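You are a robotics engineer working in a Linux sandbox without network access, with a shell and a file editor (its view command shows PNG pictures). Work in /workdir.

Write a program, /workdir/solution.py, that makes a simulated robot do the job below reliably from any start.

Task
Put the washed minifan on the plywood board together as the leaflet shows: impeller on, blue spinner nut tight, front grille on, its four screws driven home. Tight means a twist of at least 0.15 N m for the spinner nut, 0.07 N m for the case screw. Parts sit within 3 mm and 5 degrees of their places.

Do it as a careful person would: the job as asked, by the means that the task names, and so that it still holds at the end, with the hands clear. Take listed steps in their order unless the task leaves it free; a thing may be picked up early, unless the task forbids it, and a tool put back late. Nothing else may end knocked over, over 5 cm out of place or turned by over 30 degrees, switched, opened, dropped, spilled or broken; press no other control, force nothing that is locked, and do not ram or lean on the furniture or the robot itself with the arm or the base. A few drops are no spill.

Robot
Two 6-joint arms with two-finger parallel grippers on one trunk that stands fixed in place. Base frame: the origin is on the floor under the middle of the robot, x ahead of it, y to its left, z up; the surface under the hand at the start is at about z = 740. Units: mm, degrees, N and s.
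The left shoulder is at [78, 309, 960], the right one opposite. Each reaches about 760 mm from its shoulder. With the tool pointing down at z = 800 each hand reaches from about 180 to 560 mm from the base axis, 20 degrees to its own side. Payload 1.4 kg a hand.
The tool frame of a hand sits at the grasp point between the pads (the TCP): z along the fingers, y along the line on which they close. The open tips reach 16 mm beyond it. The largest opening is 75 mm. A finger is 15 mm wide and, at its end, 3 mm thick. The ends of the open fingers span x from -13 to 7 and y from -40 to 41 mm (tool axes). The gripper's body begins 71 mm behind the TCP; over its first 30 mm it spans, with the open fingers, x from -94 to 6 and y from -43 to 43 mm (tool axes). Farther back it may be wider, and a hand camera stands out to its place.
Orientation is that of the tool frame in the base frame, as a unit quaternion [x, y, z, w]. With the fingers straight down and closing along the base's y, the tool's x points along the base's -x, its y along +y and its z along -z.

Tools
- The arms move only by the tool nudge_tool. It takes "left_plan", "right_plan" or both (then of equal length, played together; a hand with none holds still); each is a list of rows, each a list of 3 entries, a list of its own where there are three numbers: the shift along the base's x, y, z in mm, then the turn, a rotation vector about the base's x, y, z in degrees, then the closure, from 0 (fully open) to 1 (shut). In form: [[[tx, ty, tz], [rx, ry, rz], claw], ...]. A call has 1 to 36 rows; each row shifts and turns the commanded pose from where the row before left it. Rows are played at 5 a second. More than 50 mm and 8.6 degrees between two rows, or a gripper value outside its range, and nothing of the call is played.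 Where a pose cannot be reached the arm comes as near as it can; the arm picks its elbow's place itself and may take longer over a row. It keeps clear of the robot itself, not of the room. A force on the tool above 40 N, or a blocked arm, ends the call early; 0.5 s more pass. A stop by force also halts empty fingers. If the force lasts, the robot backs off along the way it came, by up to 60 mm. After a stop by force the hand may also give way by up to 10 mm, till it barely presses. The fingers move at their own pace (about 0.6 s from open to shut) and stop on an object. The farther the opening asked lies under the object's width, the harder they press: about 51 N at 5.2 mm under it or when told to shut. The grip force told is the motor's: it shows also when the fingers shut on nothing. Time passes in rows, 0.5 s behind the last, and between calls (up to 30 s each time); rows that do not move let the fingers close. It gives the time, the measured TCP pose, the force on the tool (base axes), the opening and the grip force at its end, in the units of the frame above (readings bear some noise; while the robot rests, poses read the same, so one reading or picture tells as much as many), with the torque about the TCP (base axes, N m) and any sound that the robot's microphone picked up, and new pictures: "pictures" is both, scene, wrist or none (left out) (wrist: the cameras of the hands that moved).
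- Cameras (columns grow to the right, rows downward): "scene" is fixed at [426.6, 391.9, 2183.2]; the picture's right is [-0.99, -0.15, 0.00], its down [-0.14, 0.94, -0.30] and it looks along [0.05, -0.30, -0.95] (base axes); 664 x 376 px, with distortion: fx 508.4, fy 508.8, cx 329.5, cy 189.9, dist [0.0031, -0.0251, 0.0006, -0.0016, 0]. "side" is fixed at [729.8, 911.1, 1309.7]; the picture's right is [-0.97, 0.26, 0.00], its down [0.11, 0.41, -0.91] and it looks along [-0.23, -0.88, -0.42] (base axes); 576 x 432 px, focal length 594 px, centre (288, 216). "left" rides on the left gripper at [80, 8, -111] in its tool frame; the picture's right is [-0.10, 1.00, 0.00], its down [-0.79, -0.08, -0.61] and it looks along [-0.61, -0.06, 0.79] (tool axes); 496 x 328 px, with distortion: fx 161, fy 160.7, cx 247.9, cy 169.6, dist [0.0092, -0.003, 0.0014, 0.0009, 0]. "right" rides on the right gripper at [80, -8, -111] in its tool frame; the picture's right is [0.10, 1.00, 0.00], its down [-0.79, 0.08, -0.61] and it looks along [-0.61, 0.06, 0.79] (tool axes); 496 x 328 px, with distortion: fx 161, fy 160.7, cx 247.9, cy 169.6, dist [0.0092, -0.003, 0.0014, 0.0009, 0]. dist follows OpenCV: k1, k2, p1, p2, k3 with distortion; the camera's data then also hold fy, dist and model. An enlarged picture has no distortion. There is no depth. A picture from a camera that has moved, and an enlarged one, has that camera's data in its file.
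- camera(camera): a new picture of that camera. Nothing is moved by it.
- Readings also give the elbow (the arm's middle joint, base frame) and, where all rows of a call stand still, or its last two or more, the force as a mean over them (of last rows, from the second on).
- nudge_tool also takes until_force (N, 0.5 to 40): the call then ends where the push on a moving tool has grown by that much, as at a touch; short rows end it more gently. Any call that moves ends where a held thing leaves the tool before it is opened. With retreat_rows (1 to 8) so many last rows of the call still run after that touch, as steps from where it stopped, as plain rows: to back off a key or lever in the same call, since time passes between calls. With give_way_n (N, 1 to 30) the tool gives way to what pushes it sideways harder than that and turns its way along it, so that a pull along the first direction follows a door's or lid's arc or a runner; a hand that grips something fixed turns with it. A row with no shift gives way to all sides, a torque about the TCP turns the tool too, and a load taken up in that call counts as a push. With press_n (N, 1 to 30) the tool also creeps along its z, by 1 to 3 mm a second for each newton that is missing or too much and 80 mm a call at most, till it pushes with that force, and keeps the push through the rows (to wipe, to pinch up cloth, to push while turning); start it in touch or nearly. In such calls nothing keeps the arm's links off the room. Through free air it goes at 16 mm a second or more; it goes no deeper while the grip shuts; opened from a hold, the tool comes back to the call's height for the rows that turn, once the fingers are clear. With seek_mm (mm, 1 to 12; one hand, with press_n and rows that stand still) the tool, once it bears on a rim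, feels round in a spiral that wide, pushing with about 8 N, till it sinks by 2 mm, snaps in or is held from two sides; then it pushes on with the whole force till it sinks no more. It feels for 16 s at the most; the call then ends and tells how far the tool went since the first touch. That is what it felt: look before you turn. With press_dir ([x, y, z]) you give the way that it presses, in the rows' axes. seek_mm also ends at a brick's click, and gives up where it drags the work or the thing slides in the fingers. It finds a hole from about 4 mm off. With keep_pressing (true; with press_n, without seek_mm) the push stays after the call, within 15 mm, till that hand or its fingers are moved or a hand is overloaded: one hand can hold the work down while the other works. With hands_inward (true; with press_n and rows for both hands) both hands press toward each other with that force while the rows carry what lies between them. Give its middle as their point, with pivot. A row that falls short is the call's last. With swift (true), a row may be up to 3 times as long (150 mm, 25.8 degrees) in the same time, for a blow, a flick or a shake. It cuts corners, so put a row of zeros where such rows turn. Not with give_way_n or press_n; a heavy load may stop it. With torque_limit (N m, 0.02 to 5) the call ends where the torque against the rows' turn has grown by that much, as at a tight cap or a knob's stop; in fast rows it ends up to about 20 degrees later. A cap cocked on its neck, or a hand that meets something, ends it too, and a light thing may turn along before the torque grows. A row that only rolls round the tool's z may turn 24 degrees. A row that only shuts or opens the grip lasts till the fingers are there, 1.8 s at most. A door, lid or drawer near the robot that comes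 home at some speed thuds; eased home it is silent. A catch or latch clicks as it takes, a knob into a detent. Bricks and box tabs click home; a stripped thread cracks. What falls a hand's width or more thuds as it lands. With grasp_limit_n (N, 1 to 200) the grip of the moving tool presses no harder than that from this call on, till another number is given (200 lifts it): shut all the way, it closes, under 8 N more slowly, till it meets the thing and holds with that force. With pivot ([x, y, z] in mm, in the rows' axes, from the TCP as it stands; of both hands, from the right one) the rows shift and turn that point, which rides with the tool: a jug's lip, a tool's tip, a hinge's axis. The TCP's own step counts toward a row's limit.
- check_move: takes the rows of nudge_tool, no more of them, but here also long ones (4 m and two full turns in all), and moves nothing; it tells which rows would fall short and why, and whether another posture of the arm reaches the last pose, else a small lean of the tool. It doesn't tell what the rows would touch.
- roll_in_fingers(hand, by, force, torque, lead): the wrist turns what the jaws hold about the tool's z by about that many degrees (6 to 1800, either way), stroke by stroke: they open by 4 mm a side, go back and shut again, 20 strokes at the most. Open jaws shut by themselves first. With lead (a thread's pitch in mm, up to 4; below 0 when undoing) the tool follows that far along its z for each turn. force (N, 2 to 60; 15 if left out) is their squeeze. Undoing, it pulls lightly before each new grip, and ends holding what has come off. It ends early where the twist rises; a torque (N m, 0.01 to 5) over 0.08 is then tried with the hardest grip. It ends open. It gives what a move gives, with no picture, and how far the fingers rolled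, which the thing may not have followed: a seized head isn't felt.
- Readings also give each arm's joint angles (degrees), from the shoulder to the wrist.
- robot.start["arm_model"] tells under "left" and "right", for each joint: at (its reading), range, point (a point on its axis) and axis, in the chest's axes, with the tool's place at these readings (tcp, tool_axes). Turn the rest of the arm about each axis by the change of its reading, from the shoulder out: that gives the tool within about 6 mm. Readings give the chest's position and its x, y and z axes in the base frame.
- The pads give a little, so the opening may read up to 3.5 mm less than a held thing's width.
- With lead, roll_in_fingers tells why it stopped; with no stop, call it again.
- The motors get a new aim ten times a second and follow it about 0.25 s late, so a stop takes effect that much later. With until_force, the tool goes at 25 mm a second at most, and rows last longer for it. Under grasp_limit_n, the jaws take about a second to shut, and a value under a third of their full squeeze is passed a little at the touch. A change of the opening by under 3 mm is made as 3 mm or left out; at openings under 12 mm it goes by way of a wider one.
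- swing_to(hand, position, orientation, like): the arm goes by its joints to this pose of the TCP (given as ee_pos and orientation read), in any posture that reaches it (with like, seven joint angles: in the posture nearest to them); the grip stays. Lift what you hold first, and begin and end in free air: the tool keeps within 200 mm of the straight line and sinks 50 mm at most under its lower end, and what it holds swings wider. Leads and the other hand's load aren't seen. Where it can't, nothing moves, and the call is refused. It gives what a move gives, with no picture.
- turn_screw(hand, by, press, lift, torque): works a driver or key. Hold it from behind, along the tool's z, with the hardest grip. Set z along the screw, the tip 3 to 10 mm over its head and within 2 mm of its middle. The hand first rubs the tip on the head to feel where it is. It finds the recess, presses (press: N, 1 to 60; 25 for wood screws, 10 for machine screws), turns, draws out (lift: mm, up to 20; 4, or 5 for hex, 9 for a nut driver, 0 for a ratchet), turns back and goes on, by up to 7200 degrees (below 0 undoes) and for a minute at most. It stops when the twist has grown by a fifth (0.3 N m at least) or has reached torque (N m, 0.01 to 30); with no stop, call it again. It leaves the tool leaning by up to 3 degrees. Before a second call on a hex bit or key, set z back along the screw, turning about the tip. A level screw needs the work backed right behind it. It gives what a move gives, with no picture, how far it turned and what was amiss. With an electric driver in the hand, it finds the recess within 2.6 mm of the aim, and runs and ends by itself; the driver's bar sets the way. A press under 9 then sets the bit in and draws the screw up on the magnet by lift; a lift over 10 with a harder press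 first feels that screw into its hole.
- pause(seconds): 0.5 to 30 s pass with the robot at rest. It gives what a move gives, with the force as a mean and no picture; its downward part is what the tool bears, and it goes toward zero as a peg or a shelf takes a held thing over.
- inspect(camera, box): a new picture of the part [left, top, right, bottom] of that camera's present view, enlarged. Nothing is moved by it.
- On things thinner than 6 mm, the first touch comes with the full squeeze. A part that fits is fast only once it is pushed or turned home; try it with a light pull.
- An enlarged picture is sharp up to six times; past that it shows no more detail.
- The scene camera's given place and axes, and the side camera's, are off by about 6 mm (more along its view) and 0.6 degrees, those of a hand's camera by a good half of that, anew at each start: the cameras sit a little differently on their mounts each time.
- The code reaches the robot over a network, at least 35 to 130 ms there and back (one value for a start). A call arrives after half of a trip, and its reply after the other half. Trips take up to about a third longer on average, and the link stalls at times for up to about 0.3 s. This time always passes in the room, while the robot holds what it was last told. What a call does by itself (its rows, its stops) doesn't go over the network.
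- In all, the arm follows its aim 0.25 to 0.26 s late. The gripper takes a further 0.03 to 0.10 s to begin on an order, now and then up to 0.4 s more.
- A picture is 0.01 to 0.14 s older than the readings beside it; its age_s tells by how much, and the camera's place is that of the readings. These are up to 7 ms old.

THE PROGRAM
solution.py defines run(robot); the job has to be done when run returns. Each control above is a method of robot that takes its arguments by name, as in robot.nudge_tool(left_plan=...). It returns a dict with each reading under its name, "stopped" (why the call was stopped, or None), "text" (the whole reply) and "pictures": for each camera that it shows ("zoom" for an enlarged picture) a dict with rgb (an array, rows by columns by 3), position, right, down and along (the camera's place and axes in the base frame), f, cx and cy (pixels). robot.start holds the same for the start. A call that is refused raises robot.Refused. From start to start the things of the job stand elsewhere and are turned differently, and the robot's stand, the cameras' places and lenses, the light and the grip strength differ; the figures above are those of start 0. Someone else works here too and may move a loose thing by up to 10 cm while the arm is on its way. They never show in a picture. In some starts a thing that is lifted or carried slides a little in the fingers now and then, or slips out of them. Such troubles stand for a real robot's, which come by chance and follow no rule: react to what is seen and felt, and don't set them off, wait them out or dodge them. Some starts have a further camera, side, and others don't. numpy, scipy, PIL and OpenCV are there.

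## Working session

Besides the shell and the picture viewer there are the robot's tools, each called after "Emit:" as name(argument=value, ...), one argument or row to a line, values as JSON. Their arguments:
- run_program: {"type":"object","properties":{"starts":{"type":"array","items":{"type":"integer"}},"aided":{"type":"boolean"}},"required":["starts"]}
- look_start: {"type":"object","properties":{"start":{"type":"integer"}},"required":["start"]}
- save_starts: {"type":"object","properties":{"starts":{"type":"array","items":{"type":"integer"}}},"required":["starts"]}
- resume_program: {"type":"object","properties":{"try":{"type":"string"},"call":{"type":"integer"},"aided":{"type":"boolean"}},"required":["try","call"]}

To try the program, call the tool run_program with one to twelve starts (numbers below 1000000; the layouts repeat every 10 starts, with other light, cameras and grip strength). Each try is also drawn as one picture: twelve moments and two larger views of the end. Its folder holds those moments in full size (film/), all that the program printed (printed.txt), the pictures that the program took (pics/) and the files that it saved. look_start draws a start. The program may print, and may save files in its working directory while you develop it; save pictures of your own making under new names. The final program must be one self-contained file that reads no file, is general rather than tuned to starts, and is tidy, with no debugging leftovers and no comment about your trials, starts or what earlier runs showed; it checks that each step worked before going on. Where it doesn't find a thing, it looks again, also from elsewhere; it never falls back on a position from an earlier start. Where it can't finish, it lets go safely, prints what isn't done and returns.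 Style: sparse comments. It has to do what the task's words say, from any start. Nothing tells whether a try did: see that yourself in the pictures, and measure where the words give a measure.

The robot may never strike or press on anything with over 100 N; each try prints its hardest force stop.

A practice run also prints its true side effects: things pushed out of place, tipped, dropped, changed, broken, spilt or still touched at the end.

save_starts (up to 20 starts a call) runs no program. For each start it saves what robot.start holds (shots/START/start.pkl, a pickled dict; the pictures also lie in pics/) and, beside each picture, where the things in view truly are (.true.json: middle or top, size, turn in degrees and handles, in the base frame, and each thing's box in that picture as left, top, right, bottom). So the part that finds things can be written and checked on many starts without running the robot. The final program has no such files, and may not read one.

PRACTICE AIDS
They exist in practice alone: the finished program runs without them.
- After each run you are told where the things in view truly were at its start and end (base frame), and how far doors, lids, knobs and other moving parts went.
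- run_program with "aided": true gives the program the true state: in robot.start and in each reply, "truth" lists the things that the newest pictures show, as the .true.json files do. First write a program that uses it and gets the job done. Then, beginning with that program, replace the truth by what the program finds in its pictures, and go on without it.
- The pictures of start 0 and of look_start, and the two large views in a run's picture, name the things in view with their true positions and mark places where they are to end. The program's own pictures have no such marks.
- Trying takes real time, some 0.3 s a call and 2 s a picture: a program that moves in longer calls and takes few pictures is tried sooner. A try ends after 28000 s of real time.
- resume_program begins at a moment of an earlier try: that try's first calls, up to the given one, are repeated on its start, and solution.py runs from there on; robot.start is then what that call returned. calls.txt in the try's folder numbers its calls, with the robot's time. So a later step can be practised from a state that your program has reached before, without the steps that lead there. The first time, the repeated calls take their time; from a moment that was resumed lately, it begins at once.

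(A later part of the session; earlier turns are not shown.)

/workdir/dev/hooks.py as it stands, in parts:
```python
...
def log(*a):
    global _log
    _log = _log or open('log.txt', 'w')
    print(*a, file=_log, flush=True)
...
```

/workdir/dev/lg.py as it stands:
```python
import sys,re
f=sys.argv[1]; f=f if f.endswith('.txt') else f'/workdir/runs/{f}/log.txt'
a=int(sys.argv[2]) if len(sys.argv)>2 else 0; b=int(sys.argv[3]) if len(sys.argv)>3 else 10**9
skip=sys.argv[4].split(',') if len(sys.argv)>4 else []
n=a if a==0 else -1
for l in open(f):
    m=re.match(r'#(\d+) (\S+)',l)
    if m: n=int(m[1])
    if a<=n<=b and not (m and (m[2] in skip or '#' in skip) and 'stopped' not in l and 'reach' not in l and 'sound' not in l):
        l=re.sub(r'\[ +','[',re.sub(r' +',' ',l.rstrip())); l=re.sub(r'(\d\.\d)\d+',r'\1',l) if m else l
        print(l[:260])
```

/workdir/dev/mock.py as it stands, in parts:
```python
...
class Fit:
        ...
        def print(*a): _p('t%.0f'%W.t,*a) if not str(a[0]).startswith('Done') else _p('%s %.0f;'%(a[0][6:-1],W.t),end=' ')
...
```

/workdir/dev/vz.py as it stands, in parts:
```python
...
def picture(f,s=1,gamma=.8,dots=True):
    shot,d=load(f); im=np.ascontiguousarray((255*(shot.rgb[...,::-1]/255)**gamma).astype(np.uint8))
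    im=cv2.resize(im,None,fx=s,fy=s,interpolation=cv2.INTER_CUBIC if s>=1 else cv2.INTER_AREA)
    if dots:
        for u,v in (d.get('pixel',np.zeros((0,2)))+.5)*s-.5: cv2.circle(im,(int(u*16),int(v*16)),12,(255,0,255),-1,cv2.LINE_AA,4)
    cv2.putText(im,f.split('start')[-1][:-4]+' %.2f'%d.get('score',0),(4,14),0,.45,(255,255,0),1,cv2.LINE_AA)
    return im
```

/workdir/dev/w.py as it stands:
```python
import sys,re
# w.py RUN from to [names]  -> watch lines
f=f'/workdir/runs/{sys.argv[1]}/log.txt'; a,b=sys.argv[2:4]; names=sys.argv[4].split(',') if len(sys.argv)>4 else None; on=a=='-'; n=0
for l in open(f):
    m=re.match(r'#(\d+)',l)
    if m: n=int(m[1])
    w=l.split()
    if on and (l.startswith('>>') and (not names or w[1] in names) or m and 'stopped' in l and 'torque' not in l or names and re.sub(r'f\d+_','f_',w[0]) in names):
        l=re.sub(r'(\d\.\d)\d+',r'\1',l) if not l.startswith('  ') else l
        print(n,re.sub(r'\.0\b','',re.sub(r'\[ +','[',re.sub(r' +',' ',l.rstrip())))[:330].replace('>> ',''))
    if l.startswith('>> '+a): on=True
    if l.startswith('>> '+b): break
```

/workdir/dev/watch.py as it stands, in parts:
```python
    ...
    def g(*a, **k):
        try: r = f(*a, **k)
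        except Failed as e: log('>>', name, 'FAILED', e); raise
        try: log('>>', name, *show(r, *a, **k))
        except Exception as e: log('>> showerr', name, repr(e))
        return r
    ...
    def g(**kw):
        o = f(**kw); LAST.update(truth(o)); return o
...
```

```bash
cd /workdir; python3 dev/lg.py 033_start4 241 254 | cut -c1-200; echo; python3 dev/lg.py 033_start7 270 285 | cut -c1-200;  echo; python3 dev/lg.py 033_start7 310 322 | cut -c1-200
```

```text
#241 take t357.9 r at [180.4 -127.1 -22.2] err [0.6 0.2 -1.1] [0. -0. -0.] F [0. -0.6 -1.4] M [0.0, -0.0, 0.0] gap 7.8 40.5
>> take t358 screw True 7.8 [1.93 -0.06 10.79]
#242 travel t363.9 r at [-71.3 74.6 51.3] err [0.7 0.4 3.1] [0.3 -0.4 -0.1] F [-4.2 -1.3 0. ] M [0.0, -0.0, 0.0] gap 7.8 40.5
 f045_screw score 0.64 n 29 off [-0.56 -0.34 0.45 -0.52 0.1 -0. ] 0.0s
>> in_hand screw True [1.18 0.17 10.84] [-0.64 -0.02 -0.76]
 f046_grille score 0.91 n 123 off [-0.29 1.2 2.32 0.09 0.11 -0.19] 0.1s
#245 settle t365.2 r at [-68.1 75.1 38.2] err [-1.4 -0.5 -0.8] [0.1 0.2 -0.1] F [-4.6 -1.9 -1.2] M [0.0, 0.0, -0.0] gap 7.8 40.4
#246 settle t366.0 r at [-70.5 75.2 38.3] err [0.1 1.0 -0.7] [0.0 -0.0 0.1] F [-6.4 -3.6 -0.4] M [0.0, 0.0, -0.0] gap 7.8 40.6
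#247 settle t366.8 r at [-70.3 76.8 39.3] err [0.8 -0.2 0.3] [-0.0 0.0 0.3] F [3.4 0.4 0.2] M [0.0, 0.0, -0.0] gap 7.8 40.8
#248 settle t367.5 r at [-68.4 75.9 37.2] err [-1.0 -1.0 -1.5] [-0.4 0.3 -0.1] F [4.4 2.4 1.2] M [-0.0, 0.0, 0.0] gap 7.8 40.1
#249 settle t368.3 r at [-70.3 76.9 39.6 ] err [1.0 -0.3 0.5] [-0.1 -0.2 -0.2] F [2.2 1.3 0.5] M [-0.0, 0.0, 0.0] gap 7.8 40.6
#250 set_on t370.8 r at [-71.2 76.0 26.8] err [1.2 0.8 4.8] [0.0 -0.5 -0.1] F [-0.1 -1. 5.4] M [-0.0, 0.0, -0.0] gap 7.8 40.6
#251 set_on t374.2 r at [-72.0 76.4 27.0] err [2.3 1.1 4.7] [0.2 -0.9 -0.1] F [-4.1 -1.6 1. ] M [0.0, -0.1, -0.0] gap 7.8 40.4
>> set_on t374 screw True [-2.39 0.67 -2.94] tilt 1.1227420561872903
#252 release t374.9 r at [-72.3 76.1 27.3] err [-0.2 0.3 1.5] [-0.0 0.2 0.0] F [-4.6 -2.9 -0.5] M [0.0, -0.0, -0.0] gap 7.8 40.6
#253 release t375.7 r at [-71.3 76.8 25.5] err [0.0 -0.7 -0.5] [0.1 -0.1 -0.0] F [-3.8 -2.5 -0.6] M [-0.0, 0.0, 0.0] gap 13.9 0.1
#254 release t377.4 r at [-72.5 77.6 71.2] err [1.6 0.3 0.3] [0.1 -0.5 -0. ] F [0.6 0.5 0.4] M [0.0, -0.0, 0.0] gap 13.9 0.0

#271 travel t412.8 r at [175.9 -81.7 -13.0] err [-0.3 0.4 0.2] [-0.1 0.0 -0.1] F [0.9 0. 1.7] M [-0.0, -0.0, -0.0] gap 21.6 0.0
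 f055_screw_in_holder score 0.86 n 95 off [1.61 0.35 0. -0.05 -0.14 0. ] 0.1s
#273 take t414.9 r at [178.1 -80.5 -48.2] err [0.3 -0.2 0.0] [-0.1 0.0 -0.1] F [-0.7 0.8 1.4] M [-0.0, 0.0, -0.0] gap 21.6 0.1
 f056_screw_in_holder score 0.85 n 96 off [-0.26 -0.08 0.43 0.03 0.03 -0. ] 0.1s
#275 take t416.3 r at [177.7 -80.5 -48.2] err [0.3 0.1 0.0] [-0.0 0.0 -0.1] F [-0.3 0. 0.6] M [-0.0, -0.0, 0.0] gap 7.8 42.1
#276 take t418.1 r at [177.9 -80.5 -24.4] err [0.0 -0.2 -1.2] [-0. 0. 0.] F [0.1 -0.4 -1.7] M [0.0, -0.0, 0.0] gap 7.8 42.0
>> take t418 screw True 7.8 [1.24 -0.01 11.12]
#277 travel t424.3 r at [-72.1 72.5 49.9] err [0.6 -0.4 1.7] [-0.0 -0.0 -0.2] F [-6.1 -3.1 -0.8] M [0.0, -0.0, 0.0] gap 7.8 42.9
 f057_screw score 0.83 n 55 off [0.09 -0.32 0.26 -1.05 -0.01 0. ] 0.0s
>> in_hand screw True [1.35 0.05 10.72] [-0.6 -0.01 -0.8 ]
 f058_grille score 0.88 n 106 off [-1.16 1.16 2.73 -0.1 -0.07 0.02] 0.1s
#280 settle t425.6 r at [-73.3 73.2 39.5 ] err [-0.3 0.3 0.3] [0.1 0.2 -0.0] F [-5.8 -2.3 -1.3] M [0.0, -0.0, 0.0] gap 7.8 42.4
#281 set_on t428.2 r at [-76.3 76.1 27.3] err [3.1 2.6 5.0] [0.5 -1.0 -0. ] F [0.9 0.3 5.5] M [-0.0, 0.0, 0.0] gap 7.8 41.6
#282 set_on t431.6 r at [-76.3 78.2 27.2] err [5.2 2.2 4.8] [0.4 -1.5 -0.0] F [-2.6 -1.1 2.4] M [-0.0, -0.0, -0.0] gap 7.8 43.0
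>> set_on t432 screw True [-3.38 4.76 -2.8 ] tilt 1.4801088347006097
#283 release t432.3 r at [-77.5 79.3 27.6] err [1.4 0.9 1.3] [0.1 -0.3 -0.1] F [-3.4 -3.1 -0.1] M [0.0, -0.0, 0.0] gap 7.8 42.7
#284 release t433.1 r at [-77.4 78.1 25.7] err [0.2 1. -0.6] [0.1 -0.3 -0.1] F [2.7 0.8 1.6] M [-0.0, 0.0, 0.0] gap 13.6 0.0 heard: thud
#285 release t434.8 r at [-77.4 77.3 68.7] err [-0.5 0.1 -2.0] [-0.0 0.1 0.1] F [-5.4 -2.2 -1.3] M [0.0, -0.0, 0.0] gap 13.8 0.1

#310 travel t476.0 r at [-75.4 -77.1 52.5] err [0.2 0.7 2.6] [0.1 -0.1 -0.0] F [-2.3 -2.4 -0.4] M [0.0, -0.0, 0.0] gap 7.8 44.1
 f065_screw score 0.80 n 45 off [-0.13 0.08 0.87 0.44 -1.77 -0. ] 0.1s
>> in_hand screw True [0.77 0.08 10.68] [-0.26 0.03 -0.97]
 f066_grille score 0.75 n 232 off [-3.13 -1.22 1.07 0.01 0.21 -0.16] 0.1s
#313 settle t477.3 r at [-76.5 -77.3 38.0] err [-0.0 -0.9 -0.9] [-0.5 -0.0 0.1] F [2.5 2.6 0.4] M [-0.0, 0.0, 0.0] gap 7.8 43.4
#314 settle t478.1 r at [-77.0 -78. 37.5] err [-0.5 -0.2 -1.4] [-0.2 0.1 0.1] F [1.8 2.1 0.2] M [0.0, 0.0, 0.0] gap 7.8 44.3
#315 settle t478.9 r at [-78.1 -77.6 39.5] err [-0.0 0.6 0.3] [0.4 -0.2 -0.3] F [2.7 1.9 -0.6] M [-0.0, -0.0, 0.0] gap 7.8 44.3
#316 settle t479.6 r at [-78.3 -76.9 40.6] err [0.7 0.7 1.6] [0.1 0.3 -0.2] F [-2.2 -3.2 -0.5] M [-0.0, -0.0, -0.0] gap 7.8 44.0
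#317 settle t480.4 r at [-77.1 -78.2 37.4] err [-0.7 -0.1 -1.5] [-0.1 0.1 0.0] F [3.3 3. -0.1] M [-0.0, 0.0, -0.0] gap 7.8 44.1
#318 set_on t482.9 r at [-76.7 -78.3 27.1] err [-1.0 -0.5 5.2] [-0.0 -0.1 0.1] F [0.4 -0.3 8.5] M [-0.0, 0.0, 0.0] gap 7.8 44.0
#319 set_on t486.3 r at [-76.7 -78.0 27.0] err [-0.7 -0.6 5.0] [0.0 -0.3 0.2] F [-2.5 -1.9 7.1] M [0.0, 0.0, 0.0] gap 7.8 43.9
>> set_on t486 screw True [0.74 -0.46 -3.04] tilt 0.4128098630836426
#320 release t487.1 r at [-76.6 -77.6 28.0] err [0.2 -0.2 2. ] [0.2 -0.1 0.3] F [1.7 1.8 4.6] M [-0.0, -0.0, 0.0] gap 7.8 43.6
#321 release t487.8 r at [-75.9 -78.3 25.6 ] err [-0.5 -0.7 -0.5 ] [0.2 -0.1 0.2] F [2.1 1.7 0.9] M [-0.0, -0.0, 0.0] gap 13.8 0.2
#322 release t489.6 r at [-76.3 -78.7 70.9] err [-0.1 0.3 0.3] [0.1 -0.0 0.1] F [-5. -3.6 -1.5] M [0.0, 0.0, 0.0] gap 13.8 0.2
```

```bash
cd /workdir; sed -n 1,64p old/src_032/h_screws.py; sed -n 130,165p old/src_032/f_loose.py; grep -n "def grille" -A16 old/src_032/c_parts.py;  grep -n "def screw(" -A8 old/src_032/c_parts.py; cat dev/pv.py dev/mont.py
```

```text
# ---------------------------------------------------------------- the screws

def put_screw(hand, full, hole):
    """Takes a screw from the farthest of the full holders that suits, and stands it in the hole."""
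    distance = lambda k: norm(at(hand.board, HOLDERS[k]) - hand.base)
    for k in 2 * sorted(full, key=distance, reverse=True):
        seen = hand.board @ pose(HOLDERS[k] + STANDING * Z)
        grip = upright_grip(hand, STANDING_SCREW, seen, at(hand.board, hole + SCREW * Z))
        held = None if grip is None else take(hand, STANDING_SCREW, seen, grip)
        if held is not None:
            full.remove(k)
            load = Load(hand, HELD_SCREW, held, hole + SCREW * Z)
            placed = load.set_on(grille, 22, 11, 3)
            load.let_go(13.5)
            if placed:
                return
    raise Failed("a screw could not be put in")


def handle_grip(turn, lean):
    """A grip on the lying screwdriver, as a function of its pose. With turn 180 the tip is on the camera's side."""
    return lambda T: pose(at(T, DRIVER.grip) + 6 * Z, leaning(heading(-T[:3, 2]) + turn, lean))


DRIVING_GRIP = handle_grip(180, DRIVER_LEAN - 90)
CARRYING_GRIPS = [handle_grip(turn, lean) for lean in (0, 20, 35, -20) for turn in (0, 180)]


def free_places(hand, near):
    """Poses in which the screwdriver lies free on the board and the driving grip reaches it, the least turned first."""
    places = [shift(x, y, -RIM_HEIGHT) @ spin(a) @ shift(x=55) @ DRIVER.rest
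              for x in (230, 260, 290) for y in (0, 30, 60) for a in range(0, 360, 15)]
    for place in sorted(places, key=lambda T: between(T[:3, 2], near[:3, 2]) + 0.2 * norm(T[:2, 3] - near[:2, 3])):
        p = at(place, np.linspace(0, 205, 12)[:, None] * Z)[:, :2]
        free = (abs(p) < (355, 140)).all() and np.hypot(*p.T).min() > 145
        if free and np.linalg.norm(p[:, None] - HOLDERS[:, :2], axis=2).min() > 55:
            grip = DRIVING_GRIP(hand.board @ place)
            if min(hand.room(grip), hand.room(shift(z=35) @ grip)) > 14 and comes_down(hand, grip):
                yield place


def lay_driver(load, place):
    """Lays the screwdriver down at a pose on the board."""
    hand = load.hand
    goal = lambda z: hand.board @ shift(z=z) @ place @ inv(load.held)
    hand.travel(goal(25), -RIM_HEIGHT)
    if load.in_hand():
        hand.move(goal(-4), pace=(3, 2), rest=1)
    load.let_go()


def move_driver(hand, seen, places):
    """Moves the screwdriver to the first of the places to which a grip leads. Returns that place, or None."""
    grips = [grip for grip in CARRYING_GRIPS if comes_down(hand, grip(seen))]
    for place in places:
        for grip in (grip for grip in grips if comes_down(hand, grip(hand.board @ place))):
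            held = take(hand, DRIVER, seen, grip)
            if held is not None:
                lay_driver(Load(hand, DRIVER, held), place)
            return place
    raise Failed("the screwdriver lies out of reach")

        return wrap(heading(np.cross(self.hand.pose[:3, 1], Z)) - self.yaw)

    def in_hand(self):
        """Looks how the part sits in the fingers. False if it is not there."""
        for doubt, tries in ((spread(1, 1.5), 3), (spread(5, 5), 18)) if holds(self.hand, self.part) else ():
            seen = look(self.hand, self.part, self.hand.pose @ self.held, carried(doubt, pose(-self.part.grip)), tries)
            if seen is not None:
                self.held = inv(self.hand.pose) @ seen
                return True
        return False

    def set_on(self, model, hover, above, passed, swing=0):
        """Carries the part over the fan and lowers it till it has passed a height, anew where it catches."""
        hand, ahead = self.hand, rot(Z * (self.yaw + swing)) @ X @ self.frame[:3, :3]
        hand.travel(self.goal(hover, swing), -RIM_HEIGHT)
        for step in (0, 0, 1.5, -1.5):
            if not self.in_hand():
                return False
            seen = sight(hand, model)
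            self.frame = hand.board if seen is None else seen
            hand.settle(self.goal(above, swing, step * ahead), self.held[:3, 3])
            hand.move(self.goal(passed - 4, swing, step * ahead), pace=(2, 2), rest=1)
            if self.place()[2] < passed:
                return holds(hand, self.part)
            hand.move(self.goal(hover, swing), pace=(5, 4))
        raise Failed(f"the {self.part.name} does not go into its place")

    def let_go(self, opening=None):
        self.hand.load = self.hand.load[:0]
        self.hand.relax()
        self.hand.move(gap=opening or self.part.opening, rest=1)
        self.hand.move(shift(z=15) @ self.hand.pose, shift(z=45) @ self.hand.pose, pace=(8, 4))
46:def grille(o):
47-    """Origin in the face that rests on the cage's rim."""
48-    clear = lambda p: in_sight(o.eye, p, 0 * Z, 98, 5, 16) & (np.hypot(p[:, 0], p[:, 1]) > 101)
49-    past_knob = lambda p: in_sight(o.eye, p, 0 * Z, 23, 18, 35)
50-    o.ring((0, 0, 17), 79.8, 90, "yellow", hole=True, keep=past_knob)
51-    o.ring((0, 0, 17), 94, 90, "yellow", keep=past_knob, signed=False, weight=0.5)
52-    o.ring((0, 0, 12), 99, 90, "yellow", side=1, slope=1, keep=past_knob, signed=False, weight=0.5)
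53-    o.ring((0, 0, 34.3), 17, 24, "yellow", hole=True)
54-    o.ring((0, 0, 34.3), 4.7, 10, "blue")
55-    for hole in HOLES:
56-        o.ring(hole + (EAR - 1) * Z, 2.9, 10, "light", hole=True, side=-1, keep=clear)
57-        o.ring(hole + 5 * Z, 26, 36, "yellow", side=1, slope=1, keep=clear, signed=False)
58-
59-
60-def impeller(o):
61-    """Origin under the hub."""
62-    o.ring((0, 0, 30), 4.3, 24, "light", hole=True, weight=2)
88:def screw(o):
89-    head(o)
90-    o.flanks(0 * Z, 2.5, -7, 2 - SCREW, 12, "white")
91-    o.ring((0, 0, 1.3 - SCREW), 2.45, 16, "white", side=1)
92-
93-
94-def screw_in_holder(o):
95-    head(o)
96-    o.flanks(0 * Z, 2.5, -7.5, -10.5, 4, "white")
exec(open('/workdir/dev/vz.py').read())
cols,s=int(sys.argv[1]),float(sys.argv[2]); mont([picture(f,s,dots=not os.environ.get('RAW')) for f in sys.argv[3:]],cols,'/workdir/v/a.png')
import cv2, numpy as np, sys
def mont(ims, cols, out, scale=1, labels=None):
    ims=[cv2.imread(i) if isinstance(i,str) else i for i in ims]
    ims=[cv2.resize(i,None,fx=scale,fy=scale,interpolation=cv2.INTER_AREA if scale<1 else cv2.INTER_CUBIC) if scale!=1 else i.copy() for i in ims]
    h=max(i.shape[0] for i in ims); w=max(i.shape[1] for i in ims)
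    rows=(len(ims)+cols-1)//cols
    M=np.zeros((rows*h,cols*w,3),np.uint8)
    for k,i in enumerate(ims):
        if labels: cv2.putText(i,str(labels[k]),(4,16),0,0.55,(255,0,255),2)
        M[k//cols*h:k//cols*h+i.shape[0],k%cols*w:k%cols*w+i.shape[1]]=i
    cv2.imwrite(out,M)
if __name__=='__main__':
    import os
    mont(sys.argv[4:],int(sys.argv[2]),sys.argv[1],float(sys.argv[3]),[os.path.basename(a)[:-4] for a in sys.argv[4:]])
```

```bash
cd /workdir; python3 - <<'E'
exec(open('dev/vz.py').read())
fs=['033_start6/f057_screw','033_start5/f058_screw','033_start5/f059_screw','033_start4/f045_screw','033_start7/f057_screw','033_start3/f054_screw','033_start3/f059_screw','033_start7/f065_screw','033_start7/f058_grille']
ims=[picture('runs/'+f+'.pkl') for f in fs]; print([i.shape for i in ims])
h=max(i.shape[0] for i in ims); w=max(i.shape[1] for i in ims)
ims=[cv2.resize(i,(560,370)) for i in ims]
cv2.imwrite('v/a.png',np.vstack([np.hstack(ims[k:k+3]) for k in (0,3,6)]))
E
```

```text
[(324, 496, 3), (324, 496, 3), (324, 496, 3), (324, 496, 3), (324, 496, 3), (324, 496, 3), (324, 496, 3), (324, 496, 3), (324, 496, 3)]
```

View /workdir/v/a.png

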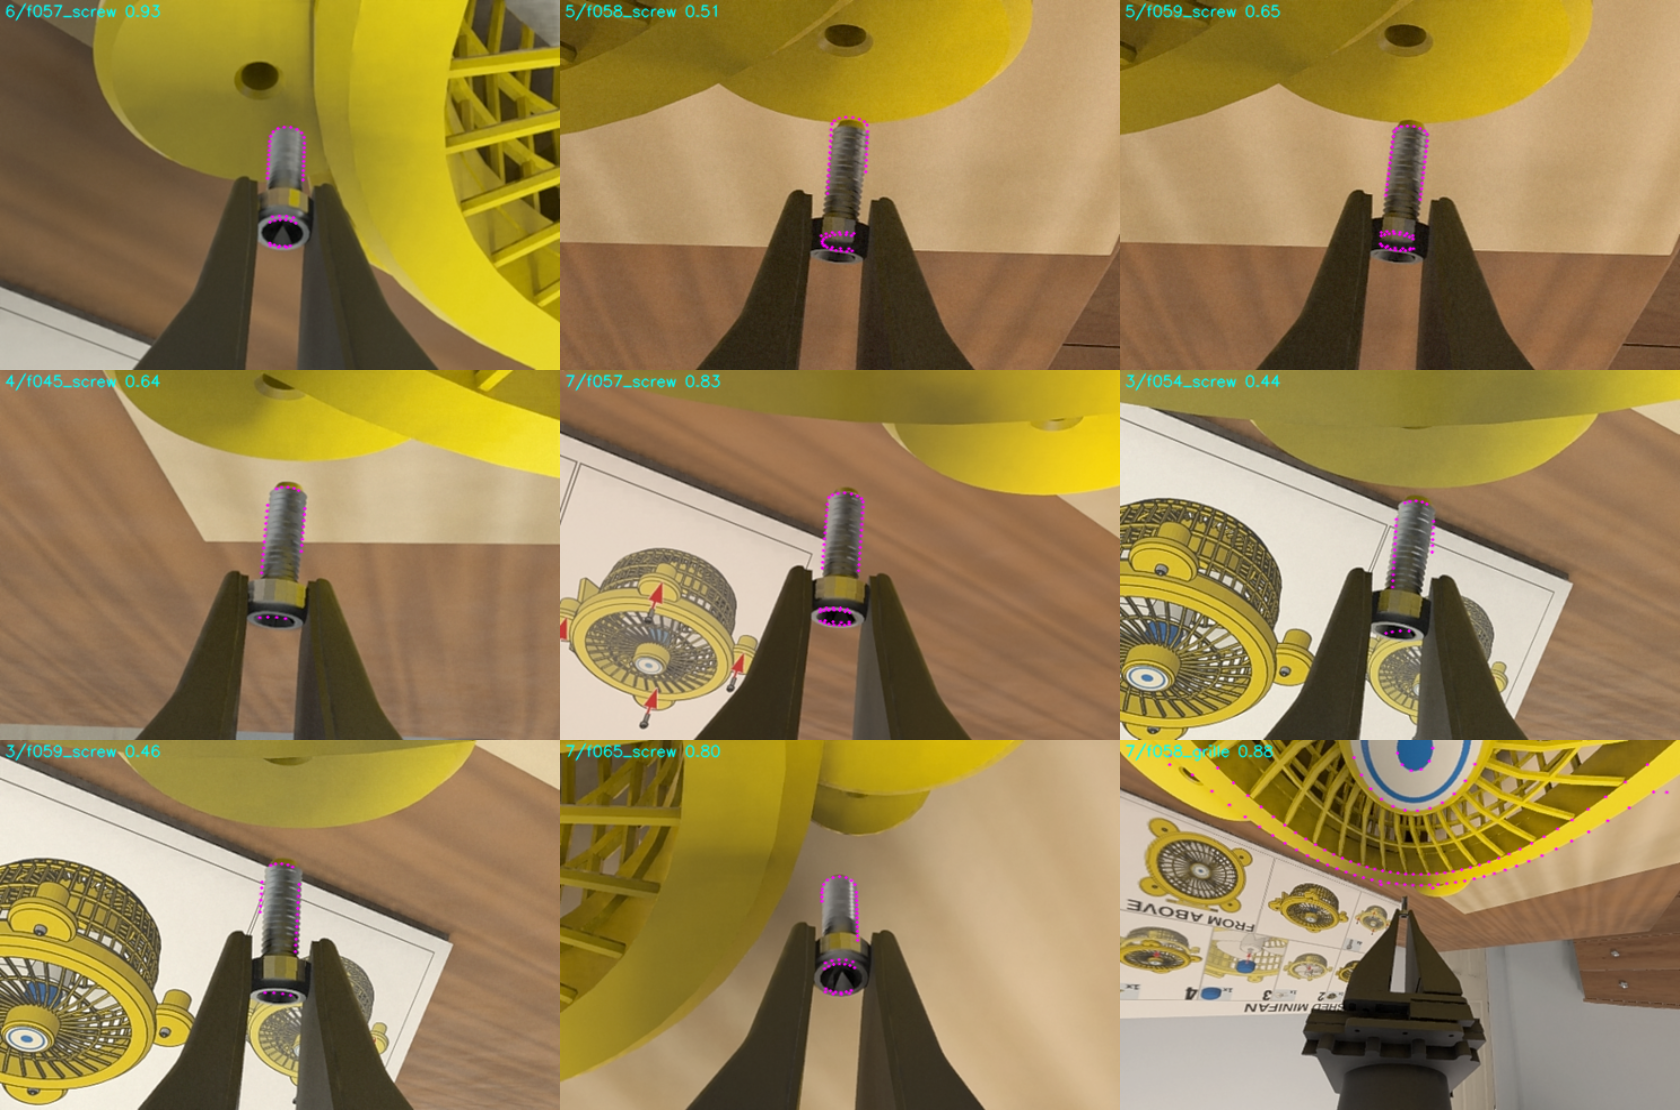

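```bash
cd /workdir; for n in 0 1 2 9 8; do echo == $n; python3 dev/w.py 033_start$n put_screws drive_screws aim,strokes,draw_tight | cut -c1-140 | sed 's/ spot / /; s/strokes t[0-9]* False/./'| grep -v '^[0-9]* \.$'; done
```

```text
== 0
409 aim t566 [76.1 -76.1] top 11.7 14.3 [7.7 0.3 17.6] tilt 1.7 [142.6 0.8 67.8] [([395, -84, 846], -161, 0)]
432 aim t605 [-76.1 76.1] top 14.4 14.3 [-1.8 -0.6 15.8 ] tilt 1.7 [144.8 1.1 68.3] [([610, -88, 846], -144, 0)]
477 aim t680 [-76.1 76.1] top 13.4 13 [0.6 2.5 12.8] tilt 0.6 [144.3 -0.4 67.2] [([609, -89, 845], -11, 0)]
511 aim t736 [-76.1 76.1] top 12.8 12.3 [0.7 1.8 9.5] tilt 1.1 [144.7 -0.4 69.2] [([609, -89, 844], -10, 0)]
548 aim t803 [-76.1 76.1] top 11.8 11.1 [0 0.6 11.7] tilt 0.2 [144.7 -0.9 68.3] [([609, -89, 843], 80, 0)]
586 aim t864 [-76.1 76.1] top 11.2 10.2 [0.8 2.8 6.7] tilt 0.2 [147.3 -0.6 68.1] [([609, -89, 842], 74, 0)]
615 draw_tight t915 False -46.1 0.2 [5.7 -11 -6.8]
622 aim t917 [-76.1 76.1] top 10.5 10 [2.8 -2.4 5.8] tilt 2.1 [141.8 -3 76] [([608, -88, 842], 165, 0)]
634 draw_tight t938 True 27.6 0.2 [0.6 0.5 -5.1]
635 strokes t939 True
641 aim t939 [-76.1 76.1] top 10.9 10 [9.1 1.7 8.4] tilt 1.8 [142.3 -1.7 75.3] [([609, -89, 842], 149, 0)]
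651 aim t955 [-76.1 -76.1] top 14.2 14.3 [3 -2.6 14.3] tilt 1.4 [143.9 1.1 74.8] [([504, 22, 846], -134, 0)]
674 aim t992 [76.1 76.1] top 14.8 14.3 [0.4 -0.7 19.6] tilt 0.4 [141.2 0.8 74.9] [([499, -193, 846], -145, 0)]
== 1
433 aim t604 [76.1 -76.1] top 13.8 14.3 [10 3.2 17.3] tilt 3.2 [144.1 1.8 66.9] [([384, -19, 846], -156, 0)]
454 aim t641 [-76.1 76.1] top 13.7 14.3 [-1 -2.1 15.5] tilt 2 [146.2 3 68.2] [([598, -40, 846], -131, 0)]
479 aim t683 [-76.1 -76.1] top 14.9 14.3 [1.5 -2.6 16.8] tilt 0.8 [145.5 2.6 67.9] [([501, 77, 846], -145, 0)]
506 aim t726 [76.1 76.1] top 13.8 14.3 [1.2 -3.8 17.2] tilt 0.5 [143.9 1.4 68] [([480, -136, 846], -174, 0)]
550 aim t800 [76.1 76.1] top 13.1 13.2 [-4.6 -4.5 15.4] tilt 2.3 [139.2 -1.2 71.1 ] [([479, -137, 845], 116, 0)]
589 aim t871 [76.1 76.1] top 13.2 12 [-0.3 -2 13.4] tilt 2.2 [133.8 -0.3 76.4] [([479, -137, 845], -127, 0)]
613 aim t906 [76.1 76.1] top 13 11.6 [-1. 1 12.4] tilt 2.3 [130.5 -1 79.2] [([479, -137, 844], 152, 0)]
658 aim t982 [76.1 76.1] top 12.3 10.4 [0.5 -1.1 12.1] tilt 2.3 [126.1 -1.1 83.8 ] [([479, -137, 844], 69, 0)]
709 aim t1065 [76.1 76.1] top 11 10 [1.3 -0.3 13.4] tilt 2.6 [132.1 -2.2 72.2] [([479, -137, 842], 159, 0)]
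739 draw_tight t1121 False -48 0.1 [1 4 -5.5]
746 aim t1123 [76.1 76.1] top 10.6 10 [10.1 -0.7 11] tilt 11.2 [140 -0 55.7 ] [([479, -137, 842], 153, 0)]
759 draw_tight t1150 True 9.2 0.3 [0.7 3.2 -5.6]
760 strokes t1152 True
766 aim t1152 [76.1 76.1] top 11.1 10 [0.4 -4.8 7.8 ] tilt 2.3 [134.8 -0.5 62.9] [([479, -137, 842], 125, 0)]
== 2
386 #386 travel t557.2 r at [296.9 27.8 26.9] err [0. 0. 0.] [0. -0. 0.] F [0.3 -0.1 0.4] M [0, 0, -0] gap 0 45.2 stopped in row 5 (right ha
386 aim FAILED the screwdriver's tip is not to be seen over the screw
414 aim t594 [76.1 -76.1] top 12.7 14.3 [7.1 -8.8 17.3 ] tilt 1.5 [142.5 3.8 66.4] [([418, -104, 846], -67, 0)]
463 aim t675 [76.1 -76.1] top 12.4 13 [1.1 1.1 10] tilt 1.5 [145.3 3.6 62.1 ] [([418, -105, 845], 76, 0)]
502 aim t745 [76.1 -76.1] top 12.2 11.8 [1.1 -0.6 10.1] tilt 0.4 [147.1 3.7 60.7] [([418, -105, 844], 170, 0)]
541 aim t816 [76.1 -76.1] top 10.5 10.6 [0.6 0.8 11.4] tilt 1.7 [149 3.2 57.3] [([418, -106, 842], -100, 0)]
570 draw_tight t871 False -46.7 0.1 [-2.4 -3.7 -4.4]
577 aim t874 [76.1 -76.1] top 10 10.1 [6 -3.9 6.6 ] tilt 1.6 [149.7 1.5 56.4] [([418, -105, 842], -104, 0)]
588 draw_tight t894 True 19.5 0.3 [0.7 -3.3 -5.6]
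589 strokes t896 True
595 aim t896 [76.1 -76.1] top 9.8 10.1 [2.4 -8.1 7.7] tilt 1.9 [149.7 2.2 55.6] [([418, -105, 842], -127, 0)]
605 aim t914 [-76.1 76.1] top 14.5 14.3 [1.5 -0.7 15.4] tilt 0.7 [151 1 55.6] [([538, 73, 846], -46, 0)]
628 aim t952 [-76.1 -76.1] top 14 14.3 [1.6 -4.1 16.4] tilt 0.7 [152 2.9 54.1] [([389, 44, 846], -38, 0)]
651 aim t991 [76.1 76.1] top 14.6 14.3 [-3.4 0.6 17.1] tilt 0.1 [150. 2.2 55.9] [([567, -76, 846], -42, 0)]
== 9
401 aim t553 [76.1 -76.1] top 13 14.3 [7.1 -2.8 19.8] tilt 1 [142.5 -0.5 68.6] [([424, -153, 846], -82, 0)]
424 aim t593 [-76.1 76.1] top 14.5 14.3 [4.9 -1 14.2] tilt 2.4 [147.1 0.5 63.6] [([599, -28, 846], -77, 0)]
445 aim t631 [-76.1 -76.1] top 13.6 14.3 [-0.5 1.2 17.8] tilt 0.5 [145.9 0.7 64.6] [([448, -3, 846], -72, 0)]
466 aim t666 [76.1 76.1] top 13.8 14.3 [0.7 -0.7 19] tilt 0.3 [145 1.5 65.7] [([574, -178, 846], -91, 0)]
505 aim t736 [76.1 76.1] top 13.2 13 [1.6 1.2 10.8] tilt 0.3 [145.8 0.4 65.2] [([573, -178, 845], 66, 0)]
542 aim t804 [76.1 76.1] top 12.2 11.8 [-0.5 1.6 10.8] tilt 0.5 [145.9 1.9 67.3] [([573, -178, 844], 158, 0)]
583 aim t876 [76.1 76.1] top 11.8 10.6 [1.3 2.1 10.2] tilt 0.7 [146.5 0.3 68.7] [([572, -178, 842], -112, 0)]
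601 aim t900 [76.1 76.1] top 11.3 10.4 [-1.3 0.2 11.1] tilt 0.2 [146.7 -0.2 68.5] [([572, -178, 842], 158, 0)]
617 draw_tight t935 False -46.7 0.1 [0.4 -5.4 -6]
624 aim t937 [76.1 76.1] top 11 10.1 [0.4 -4.3 7.4] tilt 0.2 [144.3 -1.3 72.5] [([572, -178, 842], -117, 0)]
635 draw_tight t958 True 20.2 0.2 [2.6 -2.9 -6.9 ]
636 strokes t959 True
642 aim t959 [76.1 76.1] top 11 10.1 [2.3 -7.7 6.7] tilt 1.6 [144.1 -1.1 73.8] [([572, -178, 842], -139, 0)]
== 8
389 aim t545 [76.1 -76.1] top 14.2 14.3 [7.1 4.6 20] tilt 2 [144.6 -1.3 66.3] [([382, -5, 846], -146, 0)]
410 aim t583 [-76.1 76.1] top 14.4 14.3 [-0.7 -2.5 15.4] tilt 0.2 [145.5 1.4 68.3] [([597, -21, 846], -164, 0)]
457 aim t665 [-76.1 76.1] top 13.6 13 [1 1.5 11.2] tilt 0.7 [148.5 1.4 68.6] [([596, -22, 845], -14, 0)]
483 aim t702 [-76.1 76.1] top 14.2 12.7 [-4.7 -4.7 20.5] tilt 2.7 [142.3 -1.3 70] [([596, -22, 845], -63, 0)]
515 aim t738 [-76.1 76.1] top 13.8 12.5 [-2 -0.7 18.5] tilt 3.2 [132.5 -0 79.5] [([596, -22, 844], -147, 0)]
537 aim t768 [-76.1 76.1] top 13.4 12.3 [-2.4 2.7 13.5] tilt 2.6 [126.4 3.1 91] [([596, -22, 844], 127, 0)]
626 aim t880 [-76.1 76.1] top 13.5 11.5 [-7.6 -12.4 22.8] tilt 14.6 [99 4 117.7] [([596, -22, 844], 111, 0)]
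647 aim t912 [-76.1 76.1] top 13.5 11.5 [13.3 -17.7 4.6] tilt 4.6 [104.7 2.2 99. ] [([596, -22, 844], 111, 0)]
668 aim t938 [-76.1 76.1] top 13.6 11.5 [13.8 -17 -1.3] tilt 7.1 [119.5 -4 83.2] [([596, -22, 844], 111, 0)]
689 aim t967 [-76.1 76.1] top 13.7 11.5 [15.8 -16 4.5] tilt 3.9 [124 2.2 75.9] [([596, -22, 844], 111, 0)]
710 aim t991 [-76.1 76.1] top 13.6 11.5 [32.4 38 -20.9] tilt 10.6 [133.6 3.6 64.6] [([596, -22, 844], 111, 0)]
738 aim t1031 [-76.1 76.1] top 13.5 11.1 [-0.2 3.1 12.2] tilt 0.7 [136.5 -0 61.4] [([596, -21, 844], -17, 0)]
764 aim t1069 [-76.1 76.1] top 13.2 10.8 [-2 -1 14.8] tilt 2.6 [132 -1 66.1] [([596, -21, 844], -109, 0)]
804 aim t1135 [-76.1 76.1] top 12.9 10 [-3 -1.3 16] tilt 3.2 [123.9 1.1 78.2] [([596, -21, 844], 69, 0)]
844 aim t1188 [-76.1 76.1] top 12.9 10 [-0.2 0.9 18.3] tilt 11.9 [107.2 1.1 97.7] [([596, -21, 844], 69, 0)]
865 aim t1215 [-76.1 76.1] top 12.3 10 [11.7 2.2 -3.8] tilt 6.2 [100.3 -3.9 107.1] [([595, -21, 844], 69, 0)]
```

```bash
cd /workdir; cat > dev/dm.py <<'E'
import sys,re,numpy as np
# per stroke: moments in hand axes (forward, left) and places
run,a,b=sys.argv[1],int(sys.argv[2]),int(sys.argv[3]); nums=lambda s:np.array([float(x) for x in re.findall(r'-?\d+\.?\d*(?:e-?\d+)?',s)])
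L=open(f'/workdir/runs/{run}/log.txt').read().split('\n'); n=0; out=''
for l in L:
    if l.startswith('>> slide_board') and n<200: g=re.findall(r'\[([^\]]*)\] (-?[\d.]+)',l)[0]; B=nums(g[0]); yaw=float(g[1])
    m=re.match(r'#(\d+) (\S+) t(\S+) r at \[(.*?)\] err \[(.*?)\] \[(.*?)\] F \[(.*?)\] M \[(.*?)\] gap (\S+) (\S+)',l)
    if m: n=int(m[1]); F,M=nums(m[7]),nums(m[8]); grip=m[9]+'/'+m[10]
    if l.startswith('>> aim t'):
        h=nums(re.findall(r'\[(.*?)\]',l)[0]); p=B[0]+1j*B[1]+(h[0]+1j*h[1])*np.exp(1j*np.radians(yaw)); tw=np.degrees(np.angle(p-(60-300j)))
        if a<=n<=b: out+='\n%d AIM %s grip %s'%(n,re.sub(' +',' ',l[l.index('top'):l.index('[(')] if '[(' in l else l),grip)
    if not a<=n<=b: continue
    if m and m[2]=='hover': out+='\n   again'
    for k in ('land','turn'):
        if l.startswith('>> '+k):
            sw=45 if k=='land' else float(l.split()[2]); p=nums(re.findall(r'\[(.*?)\]',l)[0]); e=np.exp(-1j*np.radians(tw+sw))
            mm=(M[0]+1j*M[1])*e; pp=(p[0]+1j*p[1])*np.exp(1j*np.radians(yaw))*e
            out+=('\n%d'%n if k=='land' else ' |')+' %3.0f p %4.1f %4.1f %4.1f M %5.2f %5.2f %5.2f F%3.0f'%(sw,pp.real,pp.imag,p[2],mm.real,mm.imag,M[2],F[2])
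print(out)
E
python3 dev/dm.py 033_start8 410 560 | cut -c1-200; python3 dev/dm.py 033_start2 460 600 | cut -c1-250
```

```text
   again
417  45 p -2.9 -0.5 -4.0 M  0.04  0.07 -0.04 F 12 |  15 p -3.3 -0.5 -4.5 M -0.01 -0.17  0.04 F  9 | -14 p -3.7  0.9 -5.0 M  0.04 -0.28  0.04 F  7 | -44 p -4.0  1.7 -4.0 M  0.01 -0.20  0.01 F  7
   again
425  45 p -3.3 -0.8 -4.1 M  0.06  0.10 -0.04 F 11 | -45 p -5.7 -0.5 -3.8 M  0.01 -0.21  0.04 F  7
429  45 p -2.1  0.1 -3.9 M  0.04  0.01 -0.01 F 10 | -44 p -4.8  0.3 -4.7 M  0.07 -0.22  0.04 F  6
433  45 p -3.9 -0.6 -5.0 M -0.01 -0.07 -0.01 F  8 | -44 p -6.0  0.0 -4.2 M -0.04 -0.12  0.05 F  8
437  45 p -3.2  0.4 -4.8 M -0.00  0.14  0.02 F 11 | -44 p -5.4 -0.1 -4.2 M -0.03 -0.06  0.06 F  9
441  45 p -3.1 -0.3 -4.5 M  0.05  0.01  0.03 F 10 | -44 p -5.4 -0.6 -4.3 M  0.01 -0.21  0.07 F  6
   again
   again
449  45 p -3.0 -0.5 -4.7 M  0.04 -0.02  0.02 F  9 | -44 p -3.6  0.9 -3.7 M -0.01 -0.11  0.02 F 10
451 AIM top 13.67 spot 13.07 [ 1.05 1.5 11.27] tilt 0.7 [148.54 1.42 68.68]  grip 31.5/46.4
   again
   again
466  45 p -2.8  0.3 -4.1 M  0.00  0.17 -0.02 F 11 | -44 p -8.6 -1.2 -3.9 M -0.10  0.26  0.00 F 13
470  45 p -2.8 -0.6 -4.4 M -0.02  0.00 -0.03 F  8 | -44 p -8.2 -0.1 -4.3 M  0.02 -0.01  0.05 F  7
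   again
476  45 p -10.0  3.2 -12.1 M -0.09 -0.10 -0.01 F  3
477 AIM top 14.23 spot 12.72 [-4.78 -4.71 20.55] tilt 2.7 [142.3 -1.32 70.04]  grip 31.5/46.3
   again
   again
   again
502  45 p -0.5  0.3 -2.8 M  0.09 -0.11  0.05 F  8 | -45 p -1.8 -0.4 -1.6 M  0.05 -0.38  0.03 F  6
   again
508  45 p -4.3  0.5 -4.9 M -0.01 -0.13 -0.06 F  9
509 AIM top 13.83 spot 12.55 [-2.03 -0.75 18.59] tilt 3.2 [132.51 -0.01 79.58]  grip 31.5/46.1
   again
   again
524  45 p -0.2  0.9 -0.1 M  0.10  0.12 -0.02 F 12 | -44 p -3.3  3.3 -0.8 M  0.10 -0.35  0.08 F  6
   again
530  45 p -0.3  3.1 -3.4 M  0.15 -0.10  0.02 F 11
531 AIM top 13.40 spot 12.37 [-2.4 2.73 13.54] tilt 2.6 [126.43 3.11 91.01]  grip 31.2/45.9
   again
   again
   again
   again
   again
551  45 p -9.5  4.8 -6.5 M  0.12  0.10 -0.07 F 10 | -44 p -17.0 -1.2 -10.1 M -0.00 -0.24  0.06 F  7
   again
   again
   again

   again
470  45 p -2.1  1.8 -3.6 M -0.04  0.20 -0.02 F 11 | -44 p -4.9  2.9 -3.6 M  0.04 -0.17  0.06 F  8
474  45 p -3.2  1.0 -4.0 M  0.02  0.14 -0.04 F 11 | -44 p -5.7  2.0 -3.7 M  0.03  0.03  0.06 F 10
478  45 p -2.5  0.8 -3.6 M  0.03  0.19  0.00 F 12 | -44 p -4.8  1.5 -3.0 M  0.06  0.03 -0.02 F 11
482  45 p -2.4  0.9 -3.8 M  0.09  0.27  0.01 F 12 | -44 p -5.4  0.8 -3.1 M  0.08 -0.11  0.04 F  8
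486  45 p -2.1  0.8 -3.7 M -0.00 -0.06 -0.04 F 10 | -44 p -4.8  1.1 -3.1 M  0.04 -0.29  0.03 F  7
490  45 p -1.8  1.5 -3.4 M -0.06 -0.05  0.00 F  9 | -44 p -4.0  1.8 -3.0 M  0.05 -0.14  0.07 F  9
494  45 p -0.4  1.5 -3.6 M  0.13  0.47 -0.01 F 13 | -44 p -3.1  2.0 -2.9 M -0.02 -0.14  0.04 F  9
496 AIM top 12.21 spot 11.85 [ 1.1 -0.61 10.16] tilt 0.4 [147.16 3.76 60.74]  grip 31.5/52.0
507  45 p -1.6  1.3 -4.2 M  0.04  0.29  0.02 F 12 | -44 p -4.5  1.3 -3.8 M  0.03 -0.25  0.04 F  8
511  45 p -0.8  2.2 -4.2 M  0.06  0.47  0.04 F 12 | -45 p -3.5  1.6 -4.2 M  0.08 -0.37  0.02 F  7
515  45 p -1.3  1.6 -4.1 M  0.06  0.32 -0.06 F 12 | -44 p -3.0  1.2 -4.0 M  0.02 -0.19  0.05 F  8
519  45 p -2.1  1.1 -4.2 M  0.02  0.07  0.00 F 10 | -44 p -3.7  0.5 -3.9 M  0.01 -0.21  0.07 F  9
   again
525  45 p -1.5  0.9 -4.0 M  0.12  0.51 -0.01 F 14 | -44 p -2.6 -0.5 -3.9 M  0.00  0.14  0.02 F 10
529  45 p -1.0  1.3 -4.2 M  0.12  0.47 -0.05 F 14 | -44 p -2.1  0.1 -4.0 M  0.01  0.20  0.04 F 12
533  45 p -2.7  0.2 -4.2 M  0.02  0.16 -0.03 F 11 | -44 p -3.9  0.8 -3.6 M  0.08 -0.18  0.03 F  8
535 AIM top 10.57 spot 10.62 [ 0.67 0.87 11.47] tilt 1.7 [149.01 3.28 57.34]  grip 31.5/52.0
546  45 p -2.6  0.6 -4.0 M -0.00  0.31 -0.01 F 12 | -44 p -3.2  0.5 -4.2 M  0.03  0.05  0.07 F 10
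550  45 p -2.7  0.4 -4.0 M -0.01  0.16 -0.01 F 11 | -44 p -4.6  0.7 -3.8 M  0.06 -0.10  0.02 F  9
   again
556  45 p -2.5  0.6 -4.0 M  0.00 -0.05 -0.07 F  9 | -44 p -4.5  0.5 -3.7 M  0.03 -0.16  0.05 F  7
   again
562  45 p -1.9  1.3 -4.2 M  0.10  0.16 -0.02 F 11 | -16 p  1.4  1.6 -0.9 M  0.01  0.01  0.01 F  2 | -16 p -4.3  0.4 -5.0 M  0.09  0.10  0.03 F 10 | -21 p -4.7  1.2 -5.3 M  0.01  0.22  0.07 F 14 | -26 p -4.5  1.5 -5.2 M -0.04  0.05  0.12 F 12 | -31 p 
571 AIM top 10.08 spot 10.10 [ 6.01 -3.94 6.6 ] tilt 1.6 [149.75 1.58 56.49]  grip 31.5/52.0
582  45 p -3.2  0.9 -4.6 M  0.10  0.27 -0.05 F 12 |  39 p  1.4 -1.5 -1.4 M -0.02 -0.20 -0.04 F -2 |  38 p -3.0 -0.2 -4.9 M -0.01  0.13  0.01 F 12 |  34 p -2.8  0.8 -5.3 M -0.02 -0.13  0.05 F 11 |  29 p -2.6  1.3 -5.3 M -0.07 -0.06  0.23 F 11 |  24 p 
589 AIM top 9.85 spot 10.10 [ 2.42 -8.17 7.72] tilt 1.9 [149.79 2.2 55.68]  grip 31.5/52.1
599 AIM top 14.57 spot 14.30 [ 1.57 -0.7 15.46] tilt 0.7 [151.01 1.08 55.67]  grip 31.5/52.0
```

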